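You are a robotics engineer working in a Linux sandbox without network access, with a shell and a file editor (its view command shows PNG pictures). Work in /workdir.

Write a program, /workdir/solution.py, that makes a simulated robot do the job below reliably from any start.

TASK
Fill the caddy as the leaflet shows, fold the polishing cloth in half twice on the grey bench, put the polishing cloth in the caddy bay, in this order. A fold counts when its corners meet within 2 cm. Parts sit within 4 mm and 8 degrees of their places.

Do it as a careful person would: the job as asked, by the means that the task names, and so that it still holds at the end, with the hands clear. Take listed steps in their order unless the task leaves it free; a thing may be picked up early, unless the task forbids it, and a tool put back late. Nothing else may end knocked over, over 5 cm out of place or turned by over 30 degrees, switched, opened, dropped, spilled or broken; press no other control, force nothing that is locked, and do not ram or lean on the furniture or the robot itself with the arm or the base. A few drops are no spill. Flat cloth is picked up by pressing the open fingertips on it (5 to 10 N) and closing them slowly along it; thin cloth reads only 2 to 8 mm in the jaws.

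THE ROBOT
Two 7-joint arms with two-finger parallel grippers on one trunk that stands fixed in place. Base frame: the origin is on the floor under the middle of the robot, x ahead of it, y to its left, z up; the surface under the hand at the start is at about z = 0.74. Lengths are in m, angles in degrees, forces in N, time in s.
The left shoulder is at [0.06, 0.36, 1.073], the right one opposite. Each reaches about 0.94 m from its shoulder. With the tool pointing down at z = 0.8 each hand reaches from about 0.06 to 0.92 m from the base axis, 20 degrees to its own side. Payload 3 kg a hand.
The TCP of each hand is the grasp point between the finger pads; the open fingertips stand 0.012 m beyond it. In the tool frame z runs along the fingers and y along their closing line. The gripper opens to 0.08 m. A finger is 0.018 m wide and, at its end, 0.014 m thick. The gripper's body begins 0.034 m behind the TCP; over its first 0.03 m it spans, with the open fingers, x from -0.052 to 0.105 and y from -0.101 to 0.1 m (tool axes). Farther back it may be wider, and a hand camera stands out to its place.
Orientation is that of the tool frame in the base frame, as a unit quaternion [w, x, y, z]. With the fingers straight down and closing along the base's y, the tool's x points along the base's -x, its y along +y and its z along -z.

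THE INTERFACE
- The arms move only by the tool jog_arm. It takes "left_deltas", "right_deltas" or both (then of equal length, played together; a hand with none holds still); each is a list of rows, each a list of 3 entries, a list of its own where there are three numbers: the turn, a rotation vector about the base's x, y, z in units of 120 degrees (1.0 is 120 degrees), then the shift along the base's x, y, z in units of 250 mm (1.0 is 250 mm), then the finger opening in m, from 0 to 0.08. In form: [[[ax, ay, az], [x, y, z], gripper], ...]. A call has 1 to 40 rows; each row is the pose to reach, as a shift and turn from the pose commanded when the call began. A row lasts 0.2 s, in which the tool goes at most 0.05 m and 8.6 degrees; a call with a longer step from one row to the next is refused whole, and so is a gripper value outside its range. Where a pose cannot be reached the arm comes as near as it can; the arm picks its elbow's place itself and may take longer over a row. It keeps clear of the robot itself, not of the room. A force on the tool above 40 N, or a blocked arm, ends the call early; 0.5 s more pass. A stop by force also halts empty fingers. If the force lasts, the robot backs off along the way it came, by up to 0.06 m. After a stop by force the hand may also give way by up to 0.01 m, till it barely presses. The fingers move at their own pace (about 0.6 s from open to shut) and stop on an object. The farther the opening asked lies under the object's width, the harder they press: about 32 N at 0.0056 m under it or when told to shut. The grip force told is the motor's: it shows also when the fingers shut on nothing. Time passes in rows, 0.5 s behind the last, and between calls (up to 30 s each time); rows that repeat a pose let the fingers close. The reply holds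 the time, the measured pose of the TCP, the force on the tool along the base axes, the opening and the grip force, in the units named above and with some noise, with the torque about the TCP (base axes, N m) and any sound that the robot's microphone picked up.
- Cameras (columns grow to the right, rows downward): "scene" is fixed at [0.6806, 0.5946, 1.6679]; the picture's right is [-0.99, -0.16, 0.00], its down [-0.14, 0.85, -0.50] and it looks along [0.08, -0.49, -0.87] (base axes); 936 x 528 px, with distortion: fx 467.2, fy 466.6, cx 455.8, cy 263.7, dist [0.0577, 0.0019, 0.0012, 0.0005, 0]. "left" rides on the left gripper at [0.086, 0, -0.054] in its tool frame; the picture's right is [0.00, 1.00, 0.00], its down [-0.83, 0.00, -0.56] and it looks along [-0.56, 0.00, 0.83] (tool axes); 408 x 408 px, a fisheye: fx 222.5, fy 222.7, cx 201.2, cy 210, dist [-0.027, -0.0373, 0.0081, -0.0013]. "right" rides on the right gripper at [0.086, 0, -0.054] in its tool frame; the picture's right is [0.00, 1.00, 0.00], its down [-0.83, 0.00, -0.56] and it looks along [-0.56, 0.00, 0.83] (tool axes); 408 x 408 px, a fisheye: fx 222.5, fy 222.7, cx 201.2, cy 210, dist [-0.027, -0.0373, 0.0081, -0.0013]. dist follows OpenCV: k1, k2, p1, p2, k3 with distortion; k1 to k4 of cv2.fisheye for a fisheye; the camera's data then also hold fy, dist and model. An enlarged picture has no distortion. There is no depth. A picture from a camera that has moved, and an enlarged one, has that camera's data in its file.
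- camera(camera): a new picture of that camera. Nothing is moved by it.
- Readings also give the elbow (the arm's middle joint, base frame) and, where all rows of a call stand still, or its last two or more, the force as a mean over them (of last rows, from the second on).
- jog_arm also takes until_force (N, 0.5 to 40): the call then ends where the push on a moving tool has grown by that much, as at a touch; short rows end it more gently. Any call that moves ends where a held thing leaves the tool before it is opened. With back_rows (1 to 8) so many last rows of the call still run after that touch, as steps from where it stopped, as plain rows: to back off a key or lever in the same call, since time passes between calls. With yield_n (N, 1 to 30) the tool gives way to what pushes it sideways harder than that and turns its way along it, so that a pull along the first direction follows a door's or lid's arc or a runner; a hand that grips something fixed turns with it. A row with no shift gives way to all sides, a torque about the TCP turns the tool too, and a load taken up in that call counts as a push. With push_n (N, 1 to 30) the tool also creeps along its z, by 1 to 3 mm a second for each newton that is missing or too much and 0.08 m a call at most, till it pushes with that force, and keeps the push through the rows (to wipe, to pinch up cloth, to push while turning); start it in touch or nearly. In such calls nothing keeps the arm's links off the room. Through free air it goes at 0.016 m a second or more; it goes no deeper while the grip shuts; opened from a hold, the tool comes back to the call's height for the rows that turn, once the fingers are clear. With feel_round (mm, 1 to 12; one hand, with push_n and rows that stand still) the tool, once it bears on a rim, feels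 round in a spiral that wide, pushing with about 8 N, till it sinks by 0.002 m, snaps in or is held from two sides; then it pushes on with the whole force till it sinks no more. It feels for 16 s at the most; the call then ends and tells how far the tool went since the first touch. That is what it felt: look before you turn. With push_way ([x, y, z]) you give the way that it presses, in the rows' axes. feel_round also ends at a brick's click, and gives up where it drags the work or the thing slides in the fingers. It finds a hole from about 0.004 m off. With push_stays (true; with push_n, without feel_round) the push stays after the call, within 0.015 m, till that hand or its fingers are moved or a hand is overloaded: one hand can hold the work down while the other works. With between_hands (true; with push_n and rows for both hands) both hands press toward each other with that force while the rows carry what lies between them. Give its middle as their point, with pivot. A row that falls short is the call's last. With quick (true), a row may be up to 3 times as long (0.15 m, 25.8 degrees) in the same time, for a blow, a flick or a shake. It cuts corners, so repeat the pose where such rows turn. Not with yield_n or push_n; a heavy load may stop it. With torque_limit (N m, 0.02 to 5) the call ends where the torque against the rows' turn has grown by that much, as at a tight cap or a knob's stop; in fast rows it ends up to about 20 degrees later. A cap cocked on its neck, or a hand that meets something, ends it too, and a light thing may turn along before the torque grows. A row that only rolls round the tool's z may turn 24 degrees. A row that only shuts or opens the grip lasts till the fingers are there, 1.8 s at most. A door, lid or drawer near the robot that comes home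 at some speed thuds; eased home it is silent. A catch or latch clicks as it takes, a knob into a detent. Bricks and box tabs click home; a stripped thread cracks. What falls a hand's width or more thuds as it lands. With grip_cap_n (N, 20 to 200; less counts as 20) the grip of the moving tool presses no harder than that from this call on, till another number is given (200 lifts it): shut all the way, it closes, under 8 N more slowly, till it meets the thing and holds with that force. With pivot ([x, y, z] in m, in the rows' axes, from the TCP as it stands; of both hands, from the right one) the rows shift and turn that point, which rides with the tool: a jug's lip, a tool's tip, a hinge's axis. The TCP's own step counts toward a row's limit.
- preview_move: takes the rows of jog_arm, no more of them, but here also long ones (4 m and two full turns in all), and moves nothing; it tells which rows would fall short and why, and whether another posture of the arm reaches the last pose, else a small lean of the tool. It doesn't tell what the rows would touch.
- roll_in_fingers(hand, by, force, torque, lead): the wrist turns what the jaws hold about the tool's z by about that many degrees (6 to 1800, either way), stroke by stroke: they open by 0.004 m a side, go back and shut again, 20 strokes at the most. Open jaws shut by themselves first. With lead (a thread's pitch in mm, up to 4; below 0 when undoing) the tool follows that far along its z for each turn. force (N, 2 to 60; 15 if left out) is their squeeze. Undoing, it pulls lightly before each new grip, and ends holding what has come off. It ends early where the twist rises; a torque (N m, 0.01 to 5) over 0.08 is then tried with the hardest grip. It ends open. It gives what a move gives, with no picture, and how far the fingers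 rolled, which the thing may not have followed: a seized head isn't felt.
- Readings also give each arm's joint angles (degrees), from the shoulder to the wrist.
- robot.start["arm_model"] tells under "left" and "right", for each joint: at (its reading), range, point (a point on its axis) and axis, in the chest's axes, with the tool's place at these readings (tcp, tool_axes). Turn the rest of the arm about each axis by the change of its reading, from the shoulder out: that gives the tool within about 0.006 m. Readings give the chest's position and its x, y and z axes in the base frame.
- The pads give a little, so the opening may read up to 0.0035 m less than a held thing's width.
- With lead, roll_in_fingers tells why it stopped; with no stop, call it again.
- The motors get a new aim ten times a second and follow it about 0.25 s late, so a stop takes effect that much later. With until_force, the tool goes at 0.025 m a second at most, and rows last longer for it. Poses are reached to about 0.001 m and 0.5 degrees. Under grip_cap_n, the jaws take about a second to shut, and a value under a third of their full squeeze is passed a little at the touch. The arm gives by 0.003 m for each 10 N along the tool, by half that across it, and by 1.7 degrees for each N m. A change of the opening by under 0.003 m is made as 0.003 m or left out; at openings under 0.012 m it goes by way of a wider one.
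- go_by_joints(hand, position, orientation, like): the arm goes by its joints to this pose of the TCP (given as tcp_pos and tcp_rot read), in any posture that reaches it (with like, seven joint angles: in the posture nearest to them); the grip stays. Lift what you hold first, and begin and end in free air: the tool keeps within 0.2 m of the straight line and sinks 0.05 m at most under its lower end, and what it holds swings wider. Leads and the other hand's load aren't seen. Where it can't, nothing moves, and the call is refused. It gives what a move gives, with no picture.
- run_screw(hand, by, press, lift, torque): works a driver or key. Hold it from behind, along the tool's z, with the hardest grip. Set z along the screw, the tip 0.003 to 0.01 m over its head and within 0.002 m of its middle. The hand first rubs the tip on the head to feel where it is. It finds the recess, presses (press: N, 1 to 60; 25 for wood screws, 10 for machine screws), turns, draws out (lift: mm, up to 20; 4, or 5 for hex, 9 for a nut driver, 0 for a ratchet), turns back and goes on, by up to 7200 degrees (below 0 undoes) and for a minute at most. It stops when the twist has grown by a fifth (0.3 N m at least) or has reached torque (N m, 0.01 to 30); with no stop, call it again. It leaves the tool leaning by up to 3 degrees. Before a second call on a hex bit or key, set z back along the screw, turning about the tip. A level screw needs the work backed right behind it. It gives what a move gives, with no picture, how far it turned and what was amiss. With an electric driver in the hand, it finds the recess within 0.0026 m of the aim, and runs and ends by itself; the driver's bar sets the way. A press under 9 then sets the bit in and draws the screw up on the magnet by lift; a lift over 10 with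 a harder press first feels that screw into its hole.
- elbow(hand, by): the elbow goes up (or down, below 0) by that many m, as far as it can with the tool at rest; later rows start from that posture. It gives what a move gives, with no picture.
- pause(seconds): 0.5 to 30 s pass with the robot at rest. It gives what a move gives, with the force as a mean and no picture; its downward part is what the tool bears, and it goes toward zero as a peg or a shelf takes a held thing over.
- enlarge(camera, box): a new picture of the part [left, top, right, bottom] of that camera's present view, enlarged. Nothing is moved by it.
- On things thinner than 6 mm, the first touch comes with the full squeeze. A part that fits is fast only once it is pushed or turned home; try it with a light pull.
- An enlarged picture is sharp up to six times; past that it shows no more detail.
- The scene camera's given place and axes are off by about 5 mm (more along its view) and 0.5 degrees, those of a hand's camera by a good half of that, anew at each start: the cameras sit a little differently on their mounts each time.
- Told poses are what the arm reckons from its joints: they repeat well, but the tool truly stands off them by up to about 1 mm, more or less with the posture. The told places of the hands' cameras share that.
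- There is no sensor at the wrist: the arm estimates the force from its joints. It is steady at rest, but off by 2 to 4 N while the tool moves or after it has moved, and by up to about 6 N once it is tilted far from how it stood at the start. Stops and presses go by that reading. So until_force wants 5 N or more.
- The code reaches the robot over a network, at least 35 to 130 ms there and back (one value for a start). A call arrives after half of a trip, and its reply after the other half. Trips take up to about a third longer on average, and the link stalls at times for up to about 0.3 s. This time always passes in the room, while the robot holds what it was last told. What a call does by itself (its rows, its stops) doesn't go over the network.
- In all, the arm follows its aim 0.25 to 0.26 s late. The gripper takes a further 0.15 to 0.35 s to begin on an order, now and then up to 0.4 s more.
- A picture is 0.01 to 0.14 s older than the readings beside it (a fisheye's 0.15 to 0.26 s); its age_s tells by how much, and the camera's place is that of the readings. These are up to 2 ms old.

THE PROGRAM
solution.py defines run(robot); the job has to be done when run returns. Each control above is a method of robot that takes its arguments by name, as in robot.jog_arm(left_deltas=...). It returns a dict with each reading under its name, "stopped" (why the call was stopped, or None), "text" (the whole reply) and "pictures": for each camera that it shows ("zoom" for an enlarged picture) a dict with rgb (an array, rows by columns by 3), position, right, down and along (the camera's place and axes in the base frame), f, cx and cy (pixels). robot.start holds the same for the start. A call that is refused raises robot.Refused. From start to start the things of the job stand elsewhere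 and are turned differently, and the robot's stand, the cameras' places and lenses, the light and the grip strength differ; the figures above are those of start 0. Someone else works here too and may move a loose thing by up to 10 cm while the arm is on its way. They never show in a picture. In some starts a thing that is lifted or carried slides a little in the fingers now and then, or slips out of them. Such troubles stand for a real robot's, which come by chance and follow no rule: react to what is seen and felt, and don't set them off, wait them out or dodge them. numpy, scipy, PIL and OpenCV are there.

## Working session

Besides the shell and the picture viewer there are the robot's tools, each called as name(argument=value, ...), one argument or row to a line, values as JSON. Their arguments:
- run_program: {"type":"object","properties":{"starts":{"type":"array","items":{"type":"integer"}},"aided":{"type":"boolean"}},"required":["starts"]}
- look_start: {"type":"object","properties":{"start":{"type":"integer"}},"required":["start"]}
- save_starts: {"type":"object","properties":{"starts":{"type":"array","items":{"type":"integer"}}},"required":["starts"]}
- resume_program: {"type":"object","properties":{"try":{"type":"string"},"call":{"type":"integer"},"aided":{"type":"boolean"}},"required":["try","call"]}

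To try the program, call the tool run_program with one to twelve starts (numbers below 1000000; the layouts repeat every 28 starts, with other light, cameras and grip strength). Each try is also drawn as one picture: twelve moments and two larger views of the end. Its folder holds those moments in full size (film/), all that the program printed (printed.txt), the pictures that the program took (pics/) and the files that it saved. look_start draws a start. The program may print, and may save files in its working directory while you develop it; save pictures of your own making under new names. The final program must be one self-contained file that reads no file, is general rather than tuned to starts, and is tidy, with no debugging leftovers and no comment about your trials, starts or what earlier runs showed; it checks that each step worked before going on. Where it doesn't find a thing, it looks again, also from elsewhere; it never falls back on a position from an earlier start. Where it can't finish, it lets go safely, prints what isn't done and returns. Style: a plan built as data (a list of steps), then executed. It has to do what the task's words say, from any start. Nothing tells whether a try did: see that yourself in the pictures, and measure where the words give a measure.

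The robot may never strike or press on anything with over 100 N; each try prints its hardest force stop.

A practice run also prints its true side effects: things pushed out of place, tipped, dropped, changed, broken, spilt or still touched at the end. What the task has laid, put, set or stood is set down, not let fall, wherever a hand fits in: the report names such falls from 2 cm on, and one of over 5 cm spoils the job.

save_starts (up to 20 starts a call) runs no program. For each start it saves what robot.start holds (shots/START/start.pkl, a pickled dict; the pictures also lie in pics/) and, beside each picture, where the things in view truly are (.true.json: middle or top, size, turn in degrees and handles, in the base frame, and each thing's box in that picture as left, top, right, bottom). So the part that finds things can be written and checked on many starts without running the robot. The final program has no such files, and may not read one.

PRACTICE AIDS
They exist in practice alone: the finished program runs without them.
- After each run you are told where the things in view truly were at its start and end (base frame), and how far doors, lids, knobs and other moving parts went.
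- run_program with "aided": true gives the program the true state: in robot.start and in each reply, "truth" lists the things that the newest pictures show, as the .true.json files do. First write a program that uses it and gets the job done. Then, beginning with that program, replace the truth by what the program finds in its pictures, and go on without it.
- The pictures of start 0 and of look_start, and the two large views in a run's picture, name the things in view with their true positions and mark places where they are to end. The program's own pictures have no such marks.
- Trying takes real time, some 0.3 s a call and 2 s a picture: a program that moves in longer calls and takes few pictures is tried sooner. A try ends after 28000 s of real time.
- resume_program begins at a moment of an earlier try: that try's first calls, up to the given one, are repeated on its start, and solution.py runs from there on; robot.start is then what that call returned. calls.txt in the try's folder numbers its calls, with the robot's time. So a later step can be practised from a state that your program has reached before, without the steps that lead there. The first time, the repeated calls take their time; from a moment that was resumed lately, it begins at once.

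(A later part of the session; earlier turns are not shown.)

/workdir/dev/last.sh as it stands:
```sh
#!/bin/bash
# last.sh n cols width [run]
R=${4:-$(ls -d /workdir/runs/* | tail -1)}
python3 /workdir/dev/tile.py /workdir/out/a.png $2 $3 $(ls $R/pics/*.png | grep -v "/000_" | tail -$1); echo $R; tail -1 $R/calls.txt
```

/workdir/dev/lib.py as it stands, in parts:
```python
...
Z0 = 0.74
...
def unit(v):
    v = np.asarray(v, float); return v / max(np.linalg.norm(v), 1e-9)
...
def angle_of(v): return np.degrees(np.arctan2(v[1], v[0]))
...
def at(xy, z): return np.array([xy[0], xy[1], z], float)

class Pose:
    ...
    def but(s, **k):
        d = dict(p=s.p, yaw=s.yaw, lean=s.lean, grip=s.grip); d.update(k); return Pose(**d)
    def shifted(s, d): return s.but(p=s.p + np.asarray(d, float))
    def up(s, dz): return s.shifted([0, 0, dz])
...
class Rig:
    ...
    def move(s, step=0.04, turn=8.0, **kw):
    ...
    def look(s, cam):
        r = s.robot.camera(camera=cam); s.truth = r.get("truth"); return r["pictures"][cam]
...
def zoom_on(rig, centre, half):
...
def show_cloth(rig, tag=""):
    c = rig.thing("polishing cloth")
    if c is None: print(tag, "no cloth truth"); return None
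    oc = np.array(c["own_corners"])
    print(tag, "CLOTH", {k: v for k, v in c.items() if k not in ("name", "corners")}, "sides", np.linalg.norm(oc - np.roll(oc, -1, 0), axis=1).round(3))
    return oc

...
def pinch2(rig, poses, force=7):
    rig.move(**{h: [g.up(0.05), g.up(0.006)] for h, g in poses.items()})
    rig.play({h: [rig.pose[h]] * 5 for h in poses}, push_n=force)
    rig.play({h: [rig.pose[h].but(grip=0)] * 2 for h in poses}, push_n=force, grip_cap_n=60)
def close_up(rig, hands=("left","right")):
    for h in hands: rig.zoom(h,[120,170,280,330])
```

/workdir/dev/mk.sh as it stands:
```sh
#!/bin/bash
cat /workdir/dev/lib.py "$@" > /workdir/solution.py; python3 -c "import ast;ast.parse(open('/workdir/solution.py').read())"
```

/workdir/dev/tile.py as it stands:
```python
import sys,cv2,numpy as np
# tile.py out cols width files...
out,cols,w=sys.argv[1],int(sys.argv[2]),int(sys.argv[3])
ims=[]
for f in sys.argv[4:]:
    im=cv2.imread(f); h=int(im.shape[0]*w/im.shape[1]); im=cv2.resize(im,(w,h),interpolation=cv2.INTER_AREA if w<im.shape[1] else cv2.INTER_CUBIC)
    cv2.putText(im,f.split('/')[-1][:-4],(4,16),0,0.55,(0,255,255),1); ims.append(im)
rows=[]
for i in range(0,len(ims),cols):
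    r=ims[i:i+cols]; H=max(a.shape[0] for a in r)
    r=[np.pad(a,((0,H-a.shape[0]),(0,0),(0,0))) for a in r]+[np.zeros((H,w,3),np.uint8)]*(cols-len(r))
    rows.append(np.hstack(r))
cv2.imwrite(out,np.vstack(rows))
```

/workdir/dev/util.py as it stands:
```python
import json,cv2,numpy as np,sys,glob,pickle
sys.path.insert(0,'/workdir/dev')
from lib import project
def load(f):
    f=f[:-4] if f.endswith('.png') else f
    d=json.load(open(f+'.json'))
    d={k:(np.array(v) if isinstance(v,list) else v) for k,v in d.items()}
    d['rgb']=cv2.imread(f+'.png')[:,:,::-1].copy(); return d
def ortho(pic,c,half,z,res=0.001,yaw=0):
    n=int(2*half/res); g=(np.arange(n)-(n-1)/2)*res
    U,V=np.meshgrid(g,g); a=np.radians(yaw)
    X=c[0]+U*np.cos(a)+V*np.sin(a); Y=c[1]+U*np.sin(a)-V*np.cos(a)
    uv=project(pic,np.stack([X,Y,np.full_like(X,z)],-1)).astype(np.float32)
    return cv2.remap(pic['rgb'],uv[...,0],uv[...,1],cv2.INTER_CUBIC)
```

```bash
cd /workdir; dev/last.sh 13 4 440; head -c 1500 $(ls -d runs/* | tail -1)/printed.txt
```

```text
/workdir/runs/011_start17
116 210.6 s enlarge
 CLOTH {'centre': [0.547, -0.039, 0.742], 'top_z': 0.758, 'own_corners': [[0.391, 0.102, 0.741], [0.42, -0.183, 0.741], [0.656, -0.185, 0.742], [0.677, 0.091, 0.741]], 'lies_open': 0.9} sides [0.286 0.236 0.277 0.286]
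  t=191.0 real 5.5 rows 17  l [0.4095, 0.0908, 0.7576] F[3.5, -1.6, 0.0] w0.0198 g0.0 | r [0.4282, -0.1699, 0.7577] F[-0.2, -0.1, -1.3] w0.0305 g0.1  
  t=192.6 real 4.5 rows 5 {'push_n': 7} l [0.4098, 0.0905, 0.7537] F[0.6, 1.0, 7.3] w0.0198 g0.0 | r [0.4288, -0.1696, 0.7535] F[0.6, -0.5, 5.0] w0.0305 g0.4  
  t=198.3 real 20.0 rows 2 {'push_n': 7, 'grip_cap_n': 60} l [0.4108, 0.0904, 0.7537] F[0.8, -0.6, 7.7] w0.0005 g1.3 | r [0.4288, -0.1695, 0.7538] F[0.7, 0.8, 3.1] w0.0022 g23.0  
 CLOTH {'centre': [0.542, -0.041, 0.743], 'top_z': 0.758, 'own_corners': [[0.394, 0.101, 0.741], [0.43, -0.176, 0.747], [0.645, -0.186, 0.741], [0.675, 0.093, 0.741]], 'lies_open': 0.89} sides [0.279 0.215 0.281 0.281]
  t=199.6 real 3.9 rows 2  l [0.4188, 0.0937, 0.7792] F[1.8, -0.7, 0.2] w0.0 g0.0 | r [0.438, -0.1699, 0.7795] F[-0.3, 0.4, -1.2] w0.002 g23.0  
 CLOTH {'centre': [0.544, -0.042, 0.744], 'top_z': 0.779, 'own_corners': [[0.386, 0.097, 0.741], [0.439, -0.177, 0.773], [0.647, -0.185, 0.741], [0.675, 0.093, 0.741]], 'lies_open': 0.87} sides [0.281 0.211 0.279 0.289]
  t=204.2 real 15.4 rows 19  l [0.6684, 0.1185, 0.7576] F[1.4, -0.8, 1.2] w0.0 g0.1 | r [0.6875, -0.1445, 0.7575] F[-0.4, 0.2, -0.3] w0.0022 g23.0  
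 CLOTH {'centre': [0.603, -0.056, 0.746], 'top_z': 0.778, 
```

View /workdir/out/a.png

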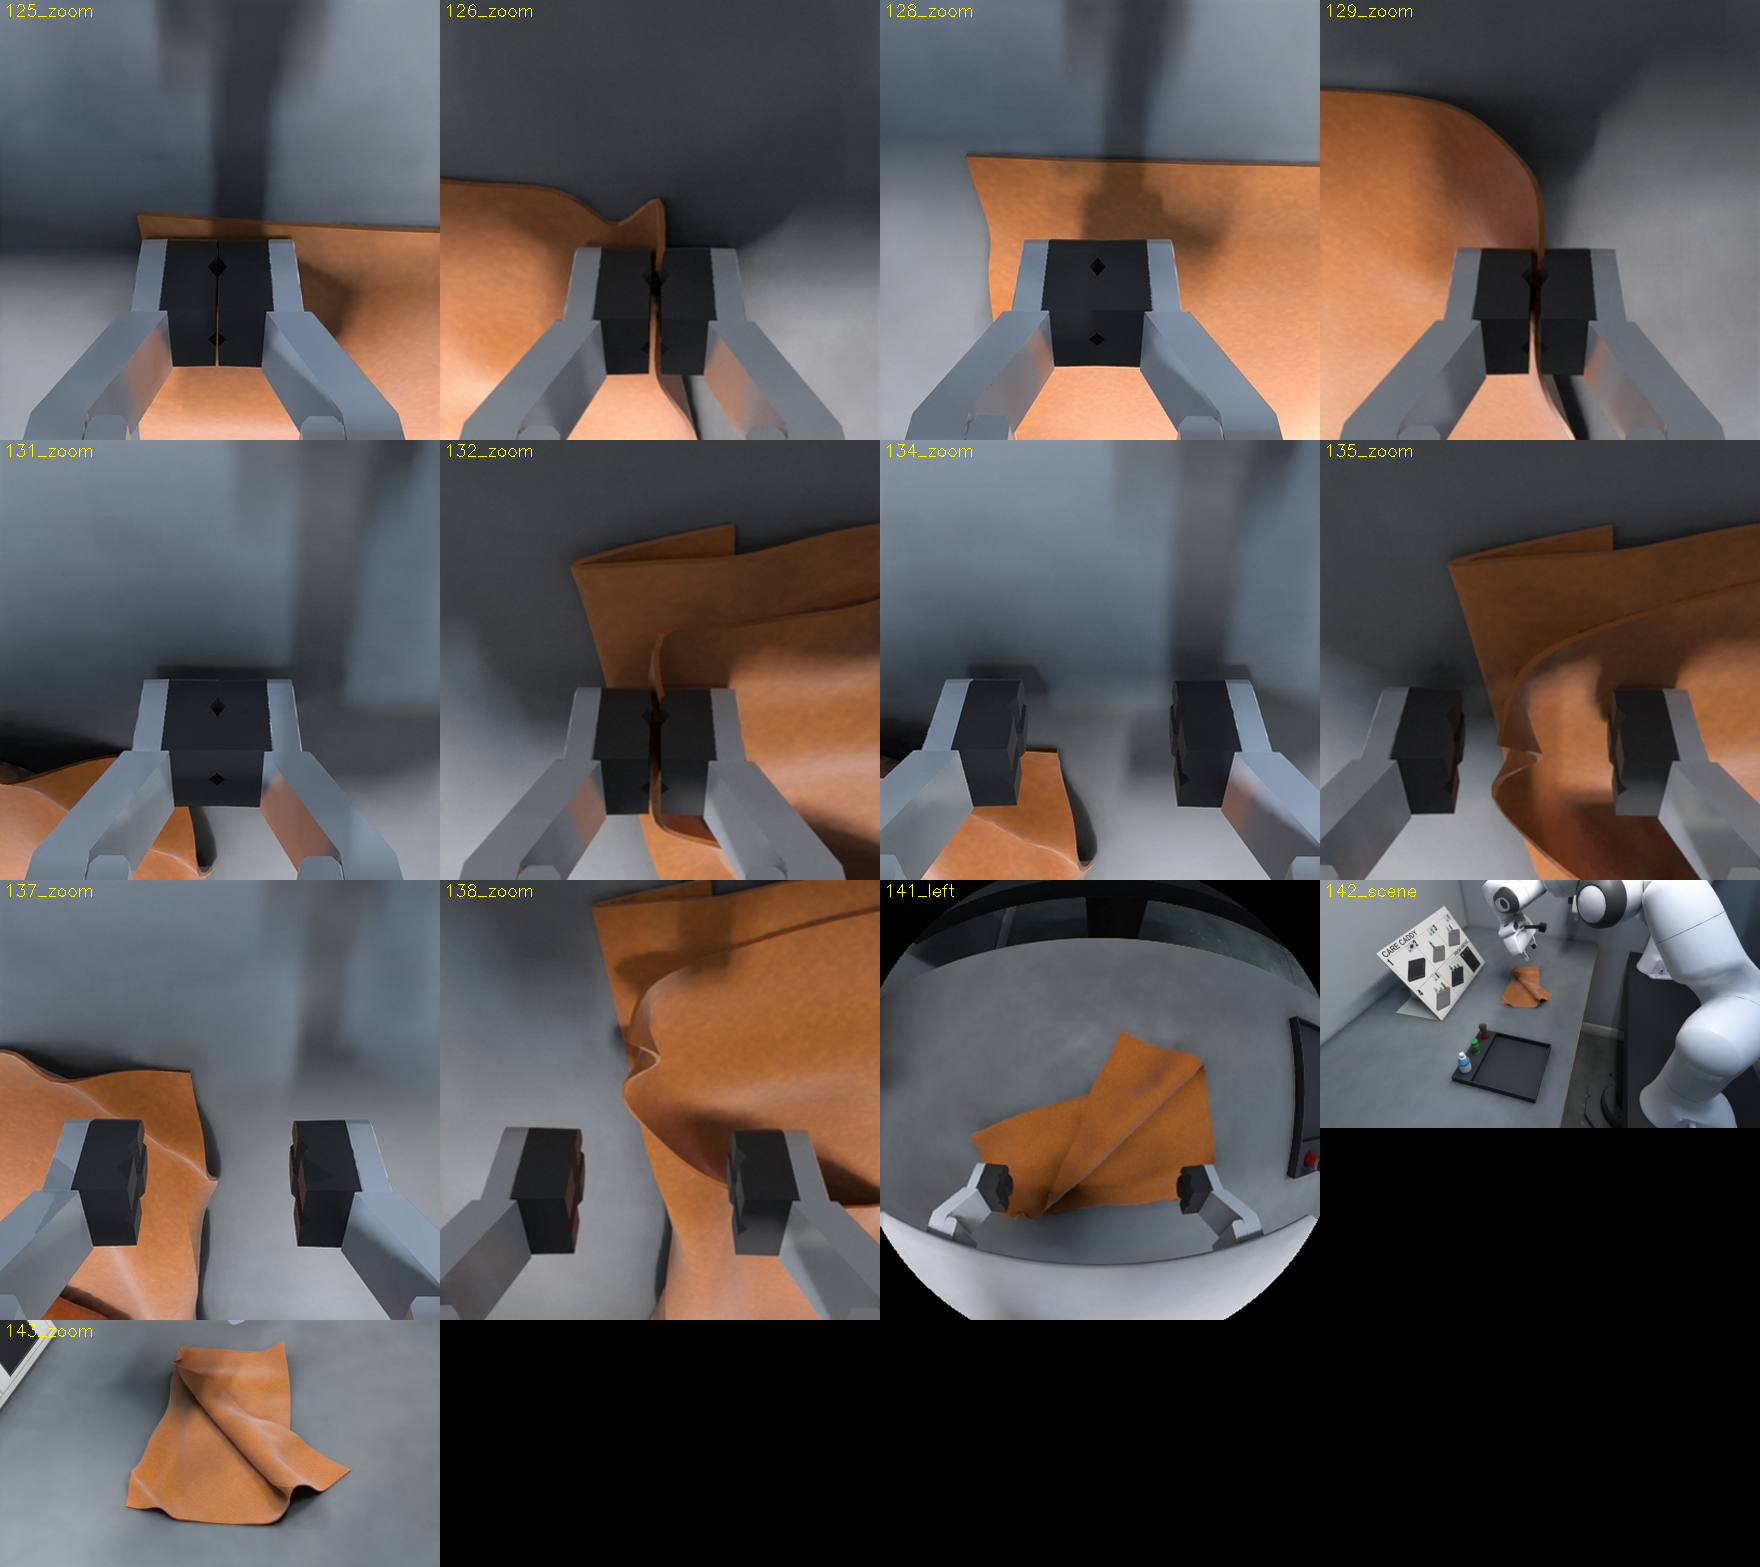

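```bash
cd /workdir; cat > dev/e7.py <<'E'

def run(robot):
    rig = Rig(robot); rig.truth = robot.start["truth"]
    oc = show_cloth(rig); a,b=oc[0,:2],oc[1,:2]
    e=unit(a-b); f=np.array([e[1],-e[0]]); fa=angle_of(f)
    L=Pose(at(a-e*0.012+f*0.010,Z0+0.012),fa-90,grip=0.034)
    R=Pose(at(b+e*0.012+f*0.010,Z0+0.012),fa+90,grip=0.034)
    pinch2(rig,dict(left=L,right=R)); close_up(rig); show_cloth(rig)
    w=np.linalg.norm(L.p-R.p); print(w); y=-0.05; front=0.338
    def both(x,z): return Pose([x,y+w/2,z],-90,grip=0),Pose([x,y-w/2,z],90,grip=0)
    def go(pts,**k):
        P=[both(*p) for p in pts]; rig.move(left=[p[0] for p in P],right=[p[1] for p in P],**k)
    rig.move(left=L.but(grip=0).up(0.03),right=R.but(grip=0).up(0.03)); close_up(rig); show_cloth(rig)
    go([(0.46,0.95),(0.40,1.06),(front,1.06)],step=0.03); show_cloth(rig); zoom_on(rig,[0.4,-0.04,0.9],[0.1,0.17,0.17]); show_cloth(rig)
    go([(front+0.01,1.02),(front+0.17,0.87),(front+0.28,0.80)],step=0.02); rig.look("left"); rig.look("right"); oc=show_cloth(rig)
    A,B=oc[3,:2],oc[2,:2]; xe=(A[0]+B[0])/2
    go([(xe+0.19,0.86),(xe+0.13,0.87),(xe+0.07,0.81)],step=0.02);  rig.look("left"); rig.look("right"); oc=show_cloth(rig)
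    A,B=oc[3,:2],oc[2,:2]; e=unit(A-B); f=np.array([e[1],-e[0]]); fa=angle_of(f); m=(A+B)/2+f*0.018
    rig.move(left=Pose(at(m+e*w/2,Z0+0.018),fa-90,grip=0),right=Pose(at(m-e*w/2,Z0+0.018),fa+90,grip=0),step=0.015); close_up(rig); show_cloth(rig)
    rig.move(left=rig.pose["left"].but(grip=0.03),right=rig.pose["right"].but(grip=0.03)); close_up(rig); show_cloth(rig)
    rig.move(left=rig.pose["left"].up(0.04),right=rig.pose["right"].up(0.04),step=0.02); close_up(rig); show_cloth(rig)
    rig.move(right=Pose([0.45,-0.4,0.95]),left=Pose([0.45,-0.05,0.92],0,(-30,0))); rig.look("left"); zoom_on(rig,[0.45,-0.04,0.74],[0.1,0.17,0.01]); show_cloth(rig)
E
sed -i 's/print(tag, "CLOTH", {k: v for k, v in c.items() if k not in ("name", "corners")}, "sides", np.linalg.norm(oc - np.roll(oc, -1, 0), axis=1).round(3))/print(tag, "CLOTH", (oc*1000).round().astype(int).tolist(), "top", c["top_z"], "open", c["lies_open"], "sides", (1000*np.linalg.norm(oc - np.roll(oc, -1, 0), axis=1)).round())/' dev/lib.py
dev/mk.sh dev/e7.py
```

```text
(no output)
```

resume_program(
  try="runs/009_start17",
  call=95,
  aided=true,
)

```text
start 17: the program ran to its end; ended at 216 s after 29 calls; force stops 0; side effects: none; picture: runs/012_start17/film.png
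truly, at the start (base frame, m): care caddy middle [0.539, 0.36, 0.752], turned -89.0 degrees; pocket spray middle [0.538, -0.225, 0.789], turned -90.0 degrees; swab tube middle [0.63, -0.202, 0.776], turned -96.0 degrees; dusting brush middle [0.442, -0.206, 0.781], turned -87.0 degrees; polishing cloth middle [0.541, 0.036, 0.755], its own corners [[0.573, 0.102, 0.746], [0.51, 0.059, 0.741], [0.499, -0.083, 0.741], [0.645, 0.063, 0.741]], 25% lying open; grey bench top [0.738, 0.125, 0.74], turned -90.0 degrees; caddy bay top [0.511, 0.359, 0.744], turned -89.0 degrees
truly, at the end (base frame, m): care caddy middle [0.537, 0.359, 0.752], turned -89.0 degrees; pocket spray middle [0.633, 0.427, 0.793], turned 57.0 degrees; swab tube middle [0.635, 0.356, 0.78], turned 35.0 degrees; dusting brush middle [0.636, 0.293, 0.785], turned 50.0 degrees; polishing cloth middle [0.449, -0.083, 0.743], its own corners [[0.4, 0.061, 0.754], [0.403, -0.21, 0.743], [0.359, -0.226, 0.742], [0.384, 0.063, 0.744]], 51% lying open; grey bench top [0.738, 0.125, 0.74], turned -90.0 degrees; caddy bay top [0.509, 0.359, 0.744], turned -89.0 degrees
9, 0.7536] F[1.8, 1.5, 6.5] w0.0025 g23.0  
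 CLOTH [[402, 100, 742], [431, -178, 741], [640, -182, 741], [664, 98, 741]] top 0.759 open 0.87 sides [280. 209. 281. 262.]
0.2624716390849188
  t=195.0 real 3.1 rows 1  l [0.4012, 0.0917, 0.7781] F[2.0, -0.5, -0.2] w0.002 g23.3 | r [0.4272, -0.1711, 0.7776] F[0.7, -0.3, -1.2] w0.0025 g22.8  
 CLOTH [[400, 103, 767], [429, -179, 766], [636, -183, 741], [664, 97, 741]] top 0.778 open 0.87 sides [283. 209. 281. 265.]
  t=198.7 real 15.4 rows 14  l [0.3368, 0.0822, 1.0565] F[1.8, -1.2, -0.1] w0.002 g22.6 | r [0.3366, -0.1817, 1.0564] F[-0.2, -0.5, -1.6] w0.0025 g23.0  
 CLOTH [[400, 103, 767], [429, -179, 766], [636, -183, 741], [664, 97, 741]] top 0.778 open 0.87 sides [283. 209. 281. 265.]
 CLOTH [[337, 93, 1045], [337, -190, 1044], [326, -212, 781], [338, 70, 785]] top 1.057 open 0.11 sides [283. 264. 282. 261.]
  t=203.7 real 21.2 rows 21  l [0.6173, 0.0819, 0.7974] F[1.0, 0.4, 1.0] w0.002 g23.2 | r [0.6162, -0.1811, 0.7965] F[-0.1, 0.3, -0.9] w0.0025 g23.1  
 CLOTH [[617, 93, 785], [617, -190, 784], [375, -215, 742], [380, 66, 761]] top 0.797 open 0.84 sides [283. 247. 282. 240.]
  t=207.1 real 13.0 rows 13  l [0.4464, 0.0825, 0.8071] F[1.5, -1.2, 0.5] w0.002 g23.4 | r [0.4457, -0.1817, 0.8063] F[0.9, 0.9, -0.6] w0.0025 g22.9  
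 CLOTH [[446, 93, 795], [446, -190, 794], [375, -215, 742], [379, 67, 760]] top 0.807 open 0.54 sides [283.  91. 283.  80.]
  t=209.1 real 8.6 rows 6  l [0.3951, 0.0572, 0.7551] F[3.0, -0.8, 2.0] w0.002 g22.8 | r [0.3914, -0.2056, 0.7553] F[1.6, 0.6, 2.1] w0.0025 g22.8  
 CLOTH [[396, 68, 743], [392, -214, 743], [347, -225, 742], [371, 63, 741]] top 0.756 open 0.51 sides [282.  46. 289.  26.]
  t=210.4 real 5.0 rows 1  l [0.395, 0.0573, 0.7553] F[1.6, 0.0, 0.9] w0.03 g0.2 | r [0.3912, -0.2054, 0.7551] F[0.1, 0.3, 2.7] w0.0305 g0.0  
 CLOTH [[403, 62, 752], [404, -214, 742], [360, -226, 742], [384, 65, 741]] top 0.756 open 0.51 sides [276.  46. 292.  22.]
  t=211.6 real 3.1 rows 2  l [0.3952, 0.0581, 0.7951] F[2.7, -0.8, -0.4] w0.03 g0.1 | r [0.3908, -0.2063, 0.7942] F[0.1, 0.1, -1.8] w0.0305 g0.0  
 CLOTH [[400, 61, 754], [403, -210, 743], [359, -226, 742], [384, 63, 744]] top 0.756 open 0.51 sides [271.  47. 290.  19.]
  t=215.6 real 4.0 rows 16  l [0.4485, -0.0492, 0.9169] F[2.5, 0.0, 0.5] w0.08 g0.1 | r [0.448, -0.4001, 0.9468] F[1.2, -0.4, -1.9] w0.0795 g0.1  
 CLOTH [[400, 61, 754], [403, -210, 743], [359, -226, 742], [384, 63, 744]] top 0.756 open 0.51 sides [271.  47. 290.  19.]
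```

```bash
cd /workdir; dev/last.sh 17 5 380; head -c 1000 $(ls -d runs/* | tail -1)/printed.txt
```

```text
/workdir/runs/012_start17
124 215.7 s enlarge
 CLOTH [[391, 102, 741], [420, -183, 741], [656, -185, 742], [677, 91, 741]] top 0.758 open 0.9 sides [286. 236. 277. 286.]
  t=190.9 real 6.5 rows 17  l [0.4018, 0.0897, 0.7576] F[2.0, -1.2, -0.7] w0.0345 g0.0 | r [0.4281, -0.1702, 0.7581] F[-0.1, 0.0, -1.3] w0.0345 g0.1  
  t=192.5 real 4.3 rows 5 {'push_n': 7} l [0.4025, 0.0892, 0.7534] F[1.3, 0.8, 7.6] w0.0345 g0.0 | r [0.4291, -0.1702, 0.7536] F[-0.1, 0.2, 6.8] w0.0343 g0.1  
  t=194.1 real 5.9 rows 2 {'push_n': 7, 'grip_cap_n': 60} l [0.4027, 0.0892, 0.7536] F[3.3, 0.7, 5.8] w0.002 g23.2 | r [0.4299, -0.1699, 0.7536] F[1.8, 1.5, 6.5] w0.0025 g23.0  
 CLOTH [[402, 100, 742], [431, -178, 741], [640, -182, 741], [664, 98, 741]] top 0.759 open 0.87 sides [280. 209. 281. 262.]
0.2624716390849188
  t=195.0 real 3.1 rows 1  l [0.4012, 0.0917, 0.7781] F[2.0, -0.5, -0.2] w0.002 g23.3 | r [0.4272, -0.1711, 0.7776] F[0.7, -0.3, -1.2] w0.0025 g22.8  
 CLOTH [[400, 103, 767], [429, -179, 766], [636, -183, 741], [664, 97, 741]] top 0.778 open 
```

View /workdir/out/a.png

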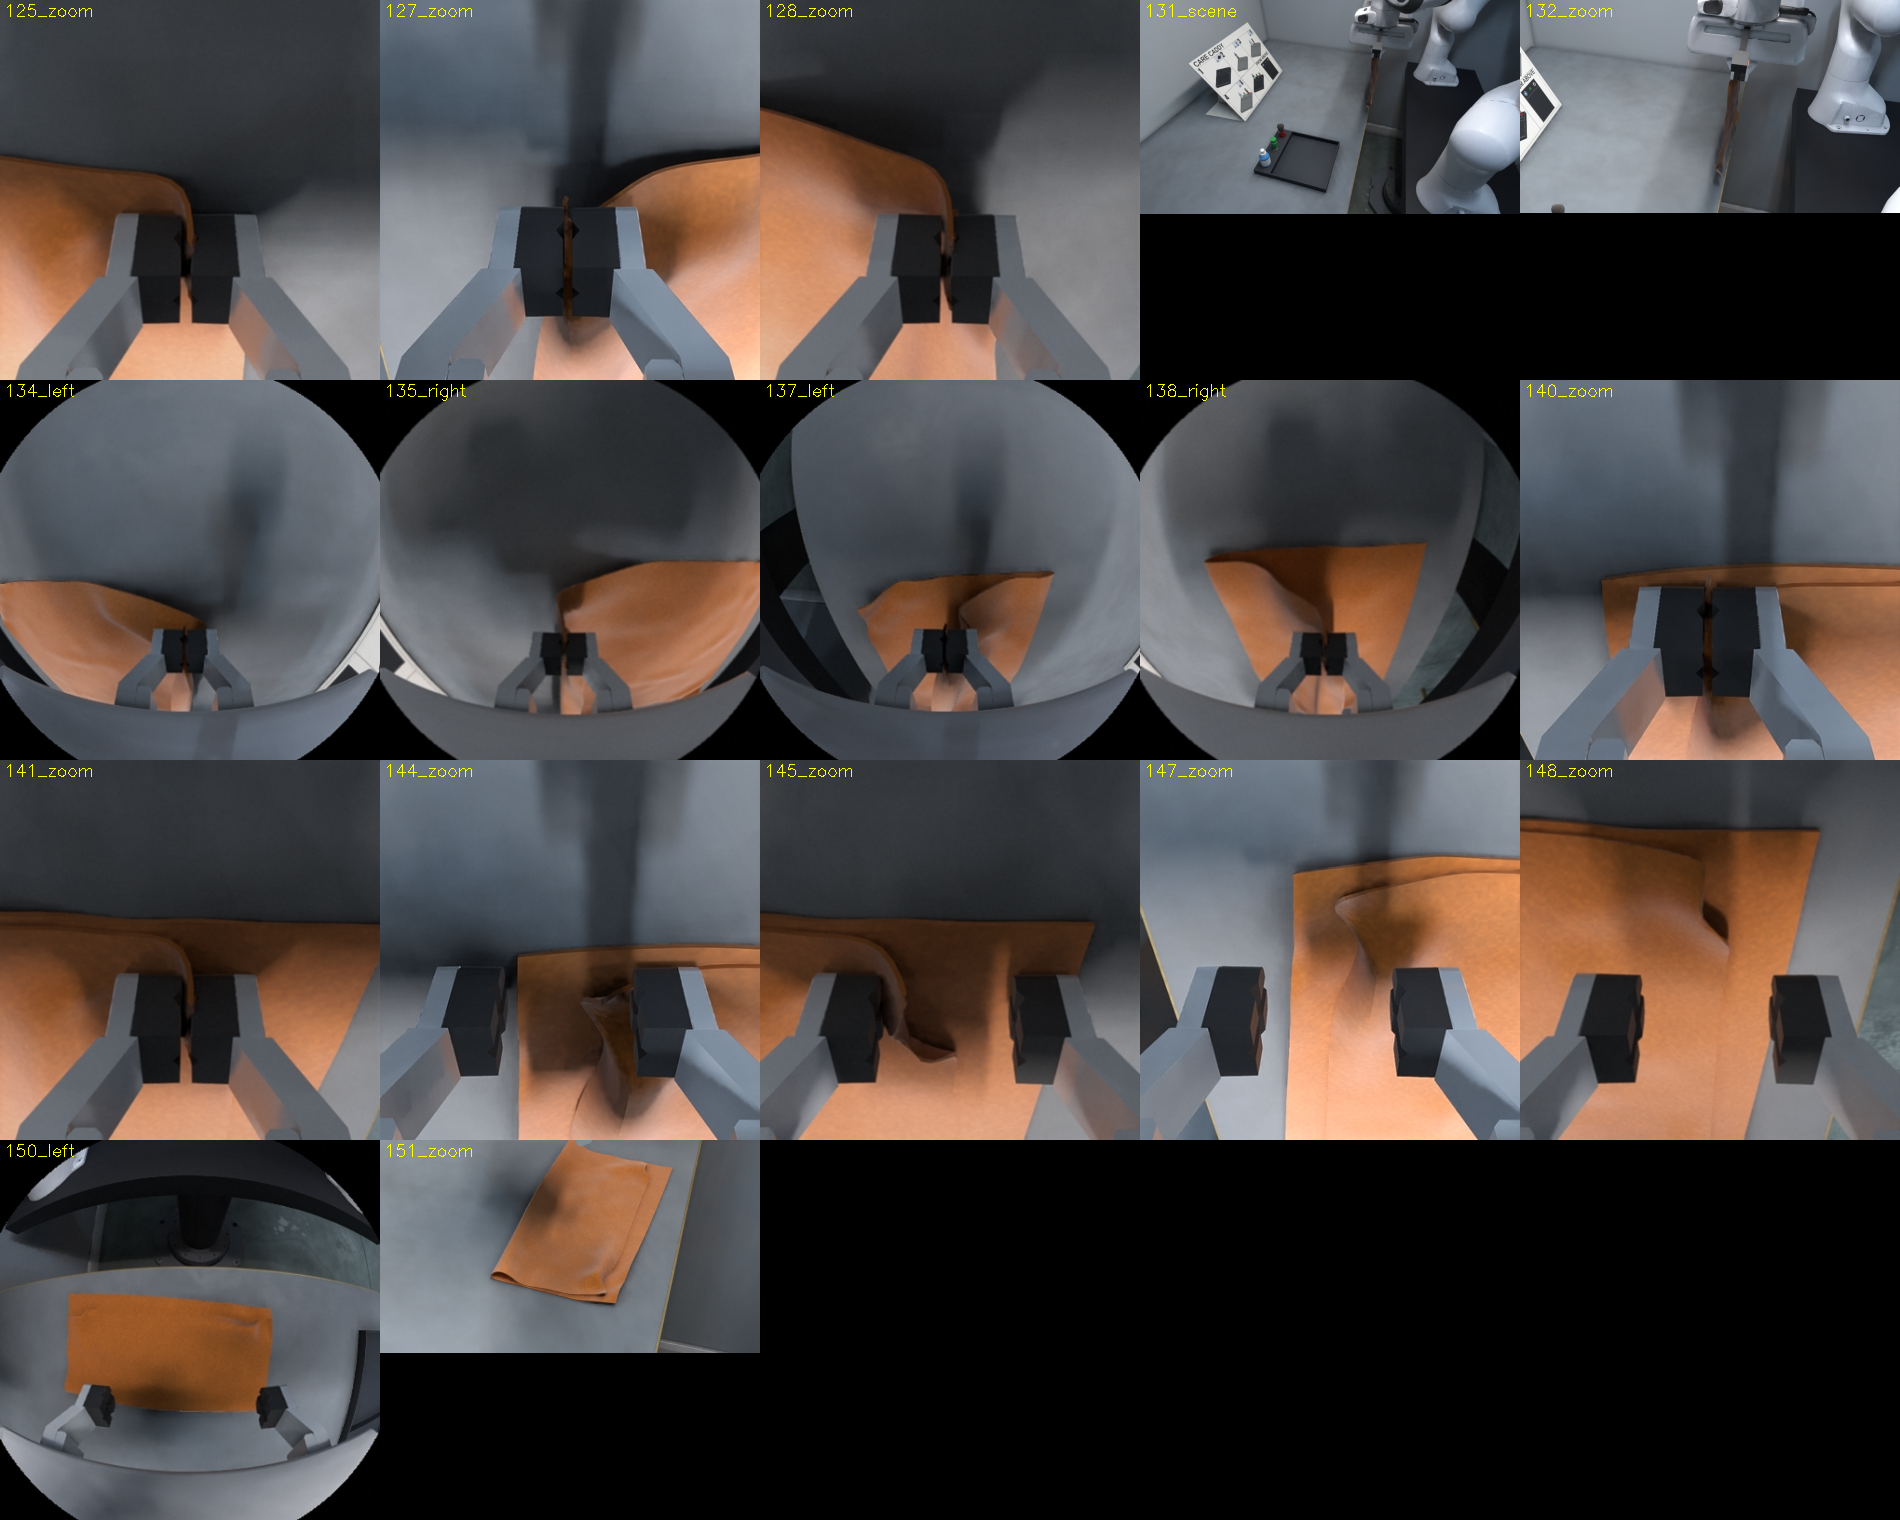

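```bash
cd /workdir; grep -n "" runs/012_start17/calls.txt | sed -n '96,112p' | cut -d: -f2 | tr '\n' ';'; cat > dev/e8.py <<'E'

def run(robot):
    rig = Rig(robot); rig.truth = robot.start["truth"]
    w=0.262; y=-0.05; front=0.338
    def both(x,z): return Pose([x,y+w/2,z],-90,grip=0),Pose([x,y-w/2,z],90,grip=0)
    def go(pts,**k):
        P=[both(*p) for p in pts]; rig.move(left=[p[0] for p in P],right=[p[1] for p in P],**k)
    go([(front-0.05,1.05),(front-0.05,0.90)],step=0.03); rig.look("scene"); show_cloth(rig)
    go([(front+0.10,0.82)],step=0.025); rig.look("scene"); show_cloth(rig)
    go([(front+0.30,0.78)],step=0.025); rig.look("scene"); oc=show_cloth(rig)
    A,B=oc[3,:2],oc[2,:2]; xe=(A[0]+B[0])/2
    go([(xe+0.21,0.84),(xe+0.14,0.865),(xe+0.07,0.81)],step=0.025);  rig.look("left"); rig.look("right"); oc=show_cloth(rig)
    A,B=oc[3,:2],oc[2,:2]; e=unit(A-B); f=np.array([e[1],-e[0]]); fa=angle_of(f); m=(A+B)/2+f*0.012
    rig.move(left=Pose(at(m+e*w/2,Z0+0.022),fa-90,grip=0),right=Pose(at(m-e*w/2,Z0+0.022),fa+90,grip=0),step=0.015); close_up(rig); show_cloth(rig)
    rig.move(left=rig.pose["left"].but(grip=0.03),right=rig.pose["right"].but(grip=0.03)); close_up(rig); show_cloth(rig)
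    d=at(-f*0.04,-0.003)
    rig.move(left=rig.pose["left"].shifted(d),right=rig.pose["right"].shifted(d),step=0.01); close_up(rig); show_cloth(rig)
    rig.move(right=[rig.pose["right"].up(0.05),Pose([0.45,-0.4,0.95])],left=[rig.pose["left"].up(0.05),Pose([0.45,-0.05,0.92],0,(-30,0))]); rig.look("left"); zoom_on(rig,[0.45,-0.04,0.74],[0.1,0.17,0.01]); show_cloth(rig)
E
dev/mk.sh dev/e8.py
```

```text
96 190.9 s jog_arm;97 192.5 s jog_arm;98 194.1 s jog_arm;99 194.1 s enlarge;100 194.2 s enlarge;101 195.0 s jog_arm;102 195.1 s enlarge;103 195.2 s enlarge;104 198.7 s jog_arm;105 198.7 s camera;106 198.8 s enlarge;107 203.7 s jog_arm;108 203.7 s camera;109 203.8 s camera;110 207.1 s jog_arm;111 207.2 s camera;112 207.3 s camera;
```

resume_program(
  try="runs/012_start17",
  call=105,
  aided=true,
)

```text
start 17: the program ran to its end; ended at 219 s after 21 calls; force stops 0; side effects: none; picture: runs/013_start17/film.png
truly, at the start (base frame, m): care caddy middle [0.539, 0.36, 0.752], turned -89.0 degrees; pocket spray middle [0.538, -0.225, 0.789], turned -90.0 degrees; swab tube middle [0.63, -0.202, 0.776], turned -96.0 degrees; dusting brush middle [0.442, -0.206, 0.781], turned -87.0 degrees; polishing cloth middle [0.541, 0.036, 0.755], its own corners [[0.573, 0.102, 0.746], [0.51, 0.059, 0.741], [0.499, -0.083, 0.741], [0.645, 0.063, 0.741]], 25% lying open; grey bench top [0.738, 0.125, 0.74], turned -90.0 degrees; caddy bay top [0.511, 0.359, 0.744], turned -89.0 degrees
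truly, at the end (base frame, m): care caddy middle [0.537, 0.359, 0.752], turned -89.0 degrees; pocket spray middle [0.633, 0.427, 0.793], turned 57.0 degrees; swab tube middle [0.635, 0.356, 0.78], turned 35.0 degrees; dusting brush middle [0.636, 0.293, 0.785], turned 50.0 degrees; polishing cloth middle [0.439, -0.089, 0.743], its own corners [[0.393, 0.059, 0.754], [0.376, -0.21, 0.743], [0.339, -0.223, 0.742], [0.384, 0.056, 0.742]], 51% lying open; grey bench top [0.738, 0.125, 0.74], turned -90.0 degrees; caddy bay top [0.509, 0.359, 0.744], turned -89.0 degrees
  t=200.9 real 7.9 rows 7  l [0.2877, 0.0813, 0.8998] F[2.4, 1.2, 0.6] w0.002 g22.9 | r [0.2876, -0.1807, 0.9002] F[1.1, 0.3, -0.8] w0.0025 g22.7  
 CLOTH [[288, 92, 888], [288, -188, 888], [266, -212, 625], [283, 70, 628]] top 0.901 open 0.12 sides [280. 265. 283. 261.]
  t=203.7 real 7.4 rows 7  l [0.4381, 0.0816, 0.8203] F[0.4, -0.9, 0.3] w0.002 g23.6 | r [0.4369, -0.1812, 0.8201] F[0.5, 0.4, -0.9] w0.0025 g23.2  
 CLOTH [[438, 93, 809], [438, -189, 808], [307, -214, 613], [318, 69, 613]] top 0.82 open 0.43 sides [282. 236. 283. 231.]
  t=206.2 real 8.5 rows 9  l [0.6376, 0.0809, 0.7796] F[1.2, 0.0, 0.7] w0.002 g22.8 | r [0.6364, -0.1807, 0.781] F[0.2, -0.1, 0.9] w0.0025 g22.7  
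 CLOTH [[638, 92, 769], [637, -190, 768], [389, -218, 742], [400, 59, 766]] top 0.781 open 0.86 sides [282. 251. 278. 240.]
  t=209.6 real 11.4 rows 10  l [0.4644, 0.0813, 0.8103] F[2.8, -1.7, -1.3] w0.002 g23.1 | r [0.4644, -0.1809, 0.8103] F[1.0, 0.5, -1.0] w0.0025 g23.0  
 CLOTH [[465, 92, 799], [465, -189, 798], [389, -218, 742], [398, 59, 766]] top 0.811 open 0.55 sides [281.  99. 278.  82.]
  t=211.5 real 7.3 rows 6  l [0.4093, 0.0514, 0.762] F[2.4, -0.9, 0.0] w0.002 g22.8 | r [0.401, -0.2106, 0.7629] F[0.2, 0.7, -1.3] w0.0025 g22.8  
 CLOTH [[410, 62, 750], [402, -219, 750], [351, -228, 742], [388, 42, 749]] top 0.763 open 0.51 sides [281.  52. 273.  30.]
  t=212.8 real 3.8 rows 1  l [0.4097, 0.0513, 0.7622] F[1.7, -0.2, 0.8] w0.03 g0.0 | r [0.4011, -0.2105, 0.7629] F[0.4, 0.9, -0.9] w0.0295 g0.0  
 CLOTH [[401, 60, 756], [390, -218, 743], [351, -228, 742], [384, 50, 742]] top 0.759 open 0.52 sides [279.  40. 280.  24.]
  t=214.6 real 5.3 rows 5  l [0.3702, 0.0522, 0.7594] F[3.6, -0.8, -0.2] w0.03 g0.1 | r [0.3612, -0.2099, 0.7593] F[1.2, 1.2, -1.4] w0.0295 g0.1  
 CLOTH [[389, 57, 746], [375, -210, 742], [338, -223, 742], [383, 58, 741]] top 0.757 open 0.51 sides [267.  39. 285.   8.]
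  t=219.0 real 5.5 rows 18  l [0.4496, -0.0493, 0.9202] F[1.8, 0.5, 1.2] w0.08 g0.0 | r [0.4501, -0.4001, 0.9505] F[0.5, 0.6, -0.4] w0.0795 g0.0  
 CLOTH [[393, 59, 754], [376, -210, 743], [339, -223, 742], [384, 56, 742]] top 0.757 open 0.51 sides [270.  39. 283.  15.]
```

```bash
cd /workdir; dev/last.sh 14 5 380
```

```text
/workdir/runs/013_start17
126 219.2 s enlarge
```

View /workdir/out/a.png

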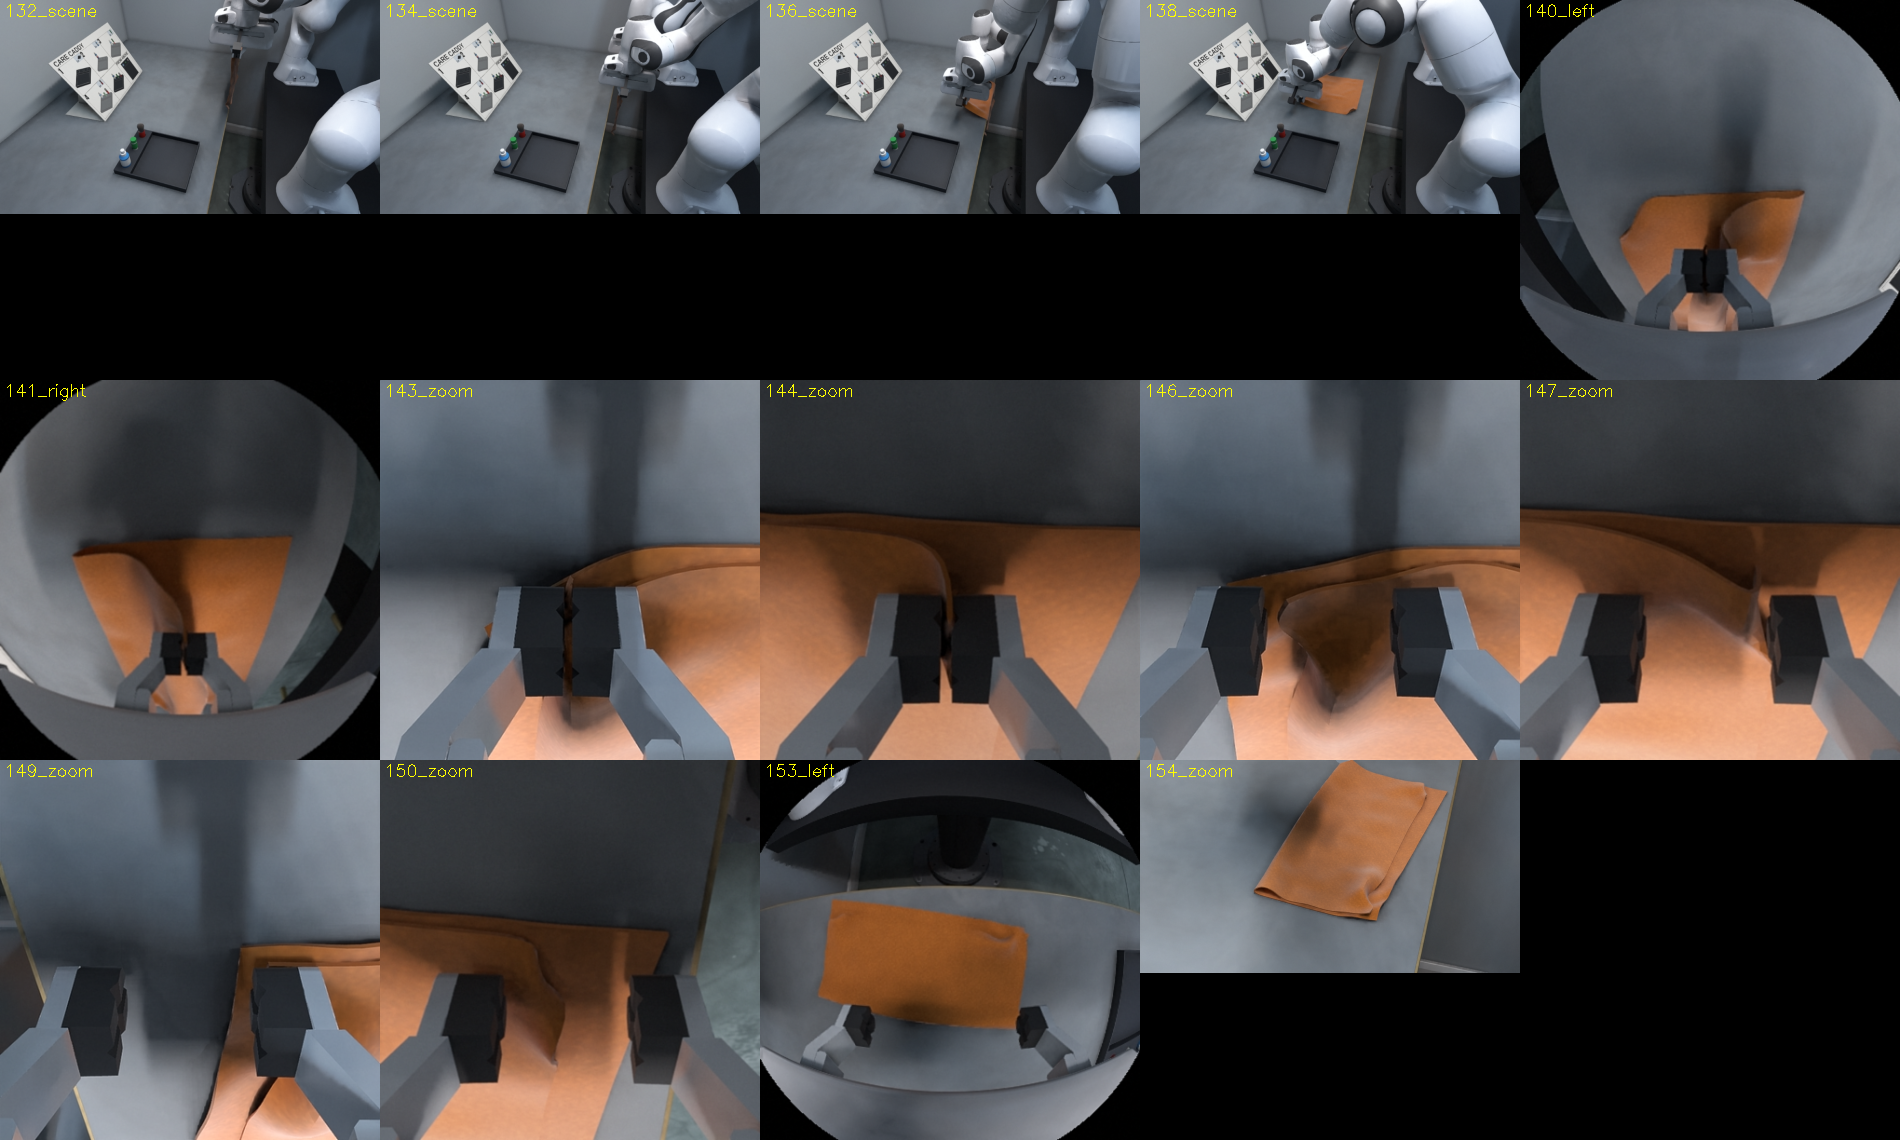

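```bash
cd /workdir; python3 - <<'E'
import sys; sys.path.insert(0,'/workdir/dev')
from util import *
o=[]
for f,c in [('010_start17/pics/131_right',(0.54,-0.04)),('013_start17/pics/138_scene',(0.52,-0.06)),('013_start17/pics/153_left',(0.45,-0.08))]:
    p=load('/workdir/runs/'+f)
    im=ortho(p,c,0.2,0.741,0.000667,-90)[:,:,::-1].copy()
    for k in range(0,600,75): im[k,:]=im[k,:]//2+60; im[:,k]=im[:,k]//2+60
    o.append(im)
cv2.imwrite('/workdir/out/a.png',np.hstack(o))
E
```

```text
(no output)
```

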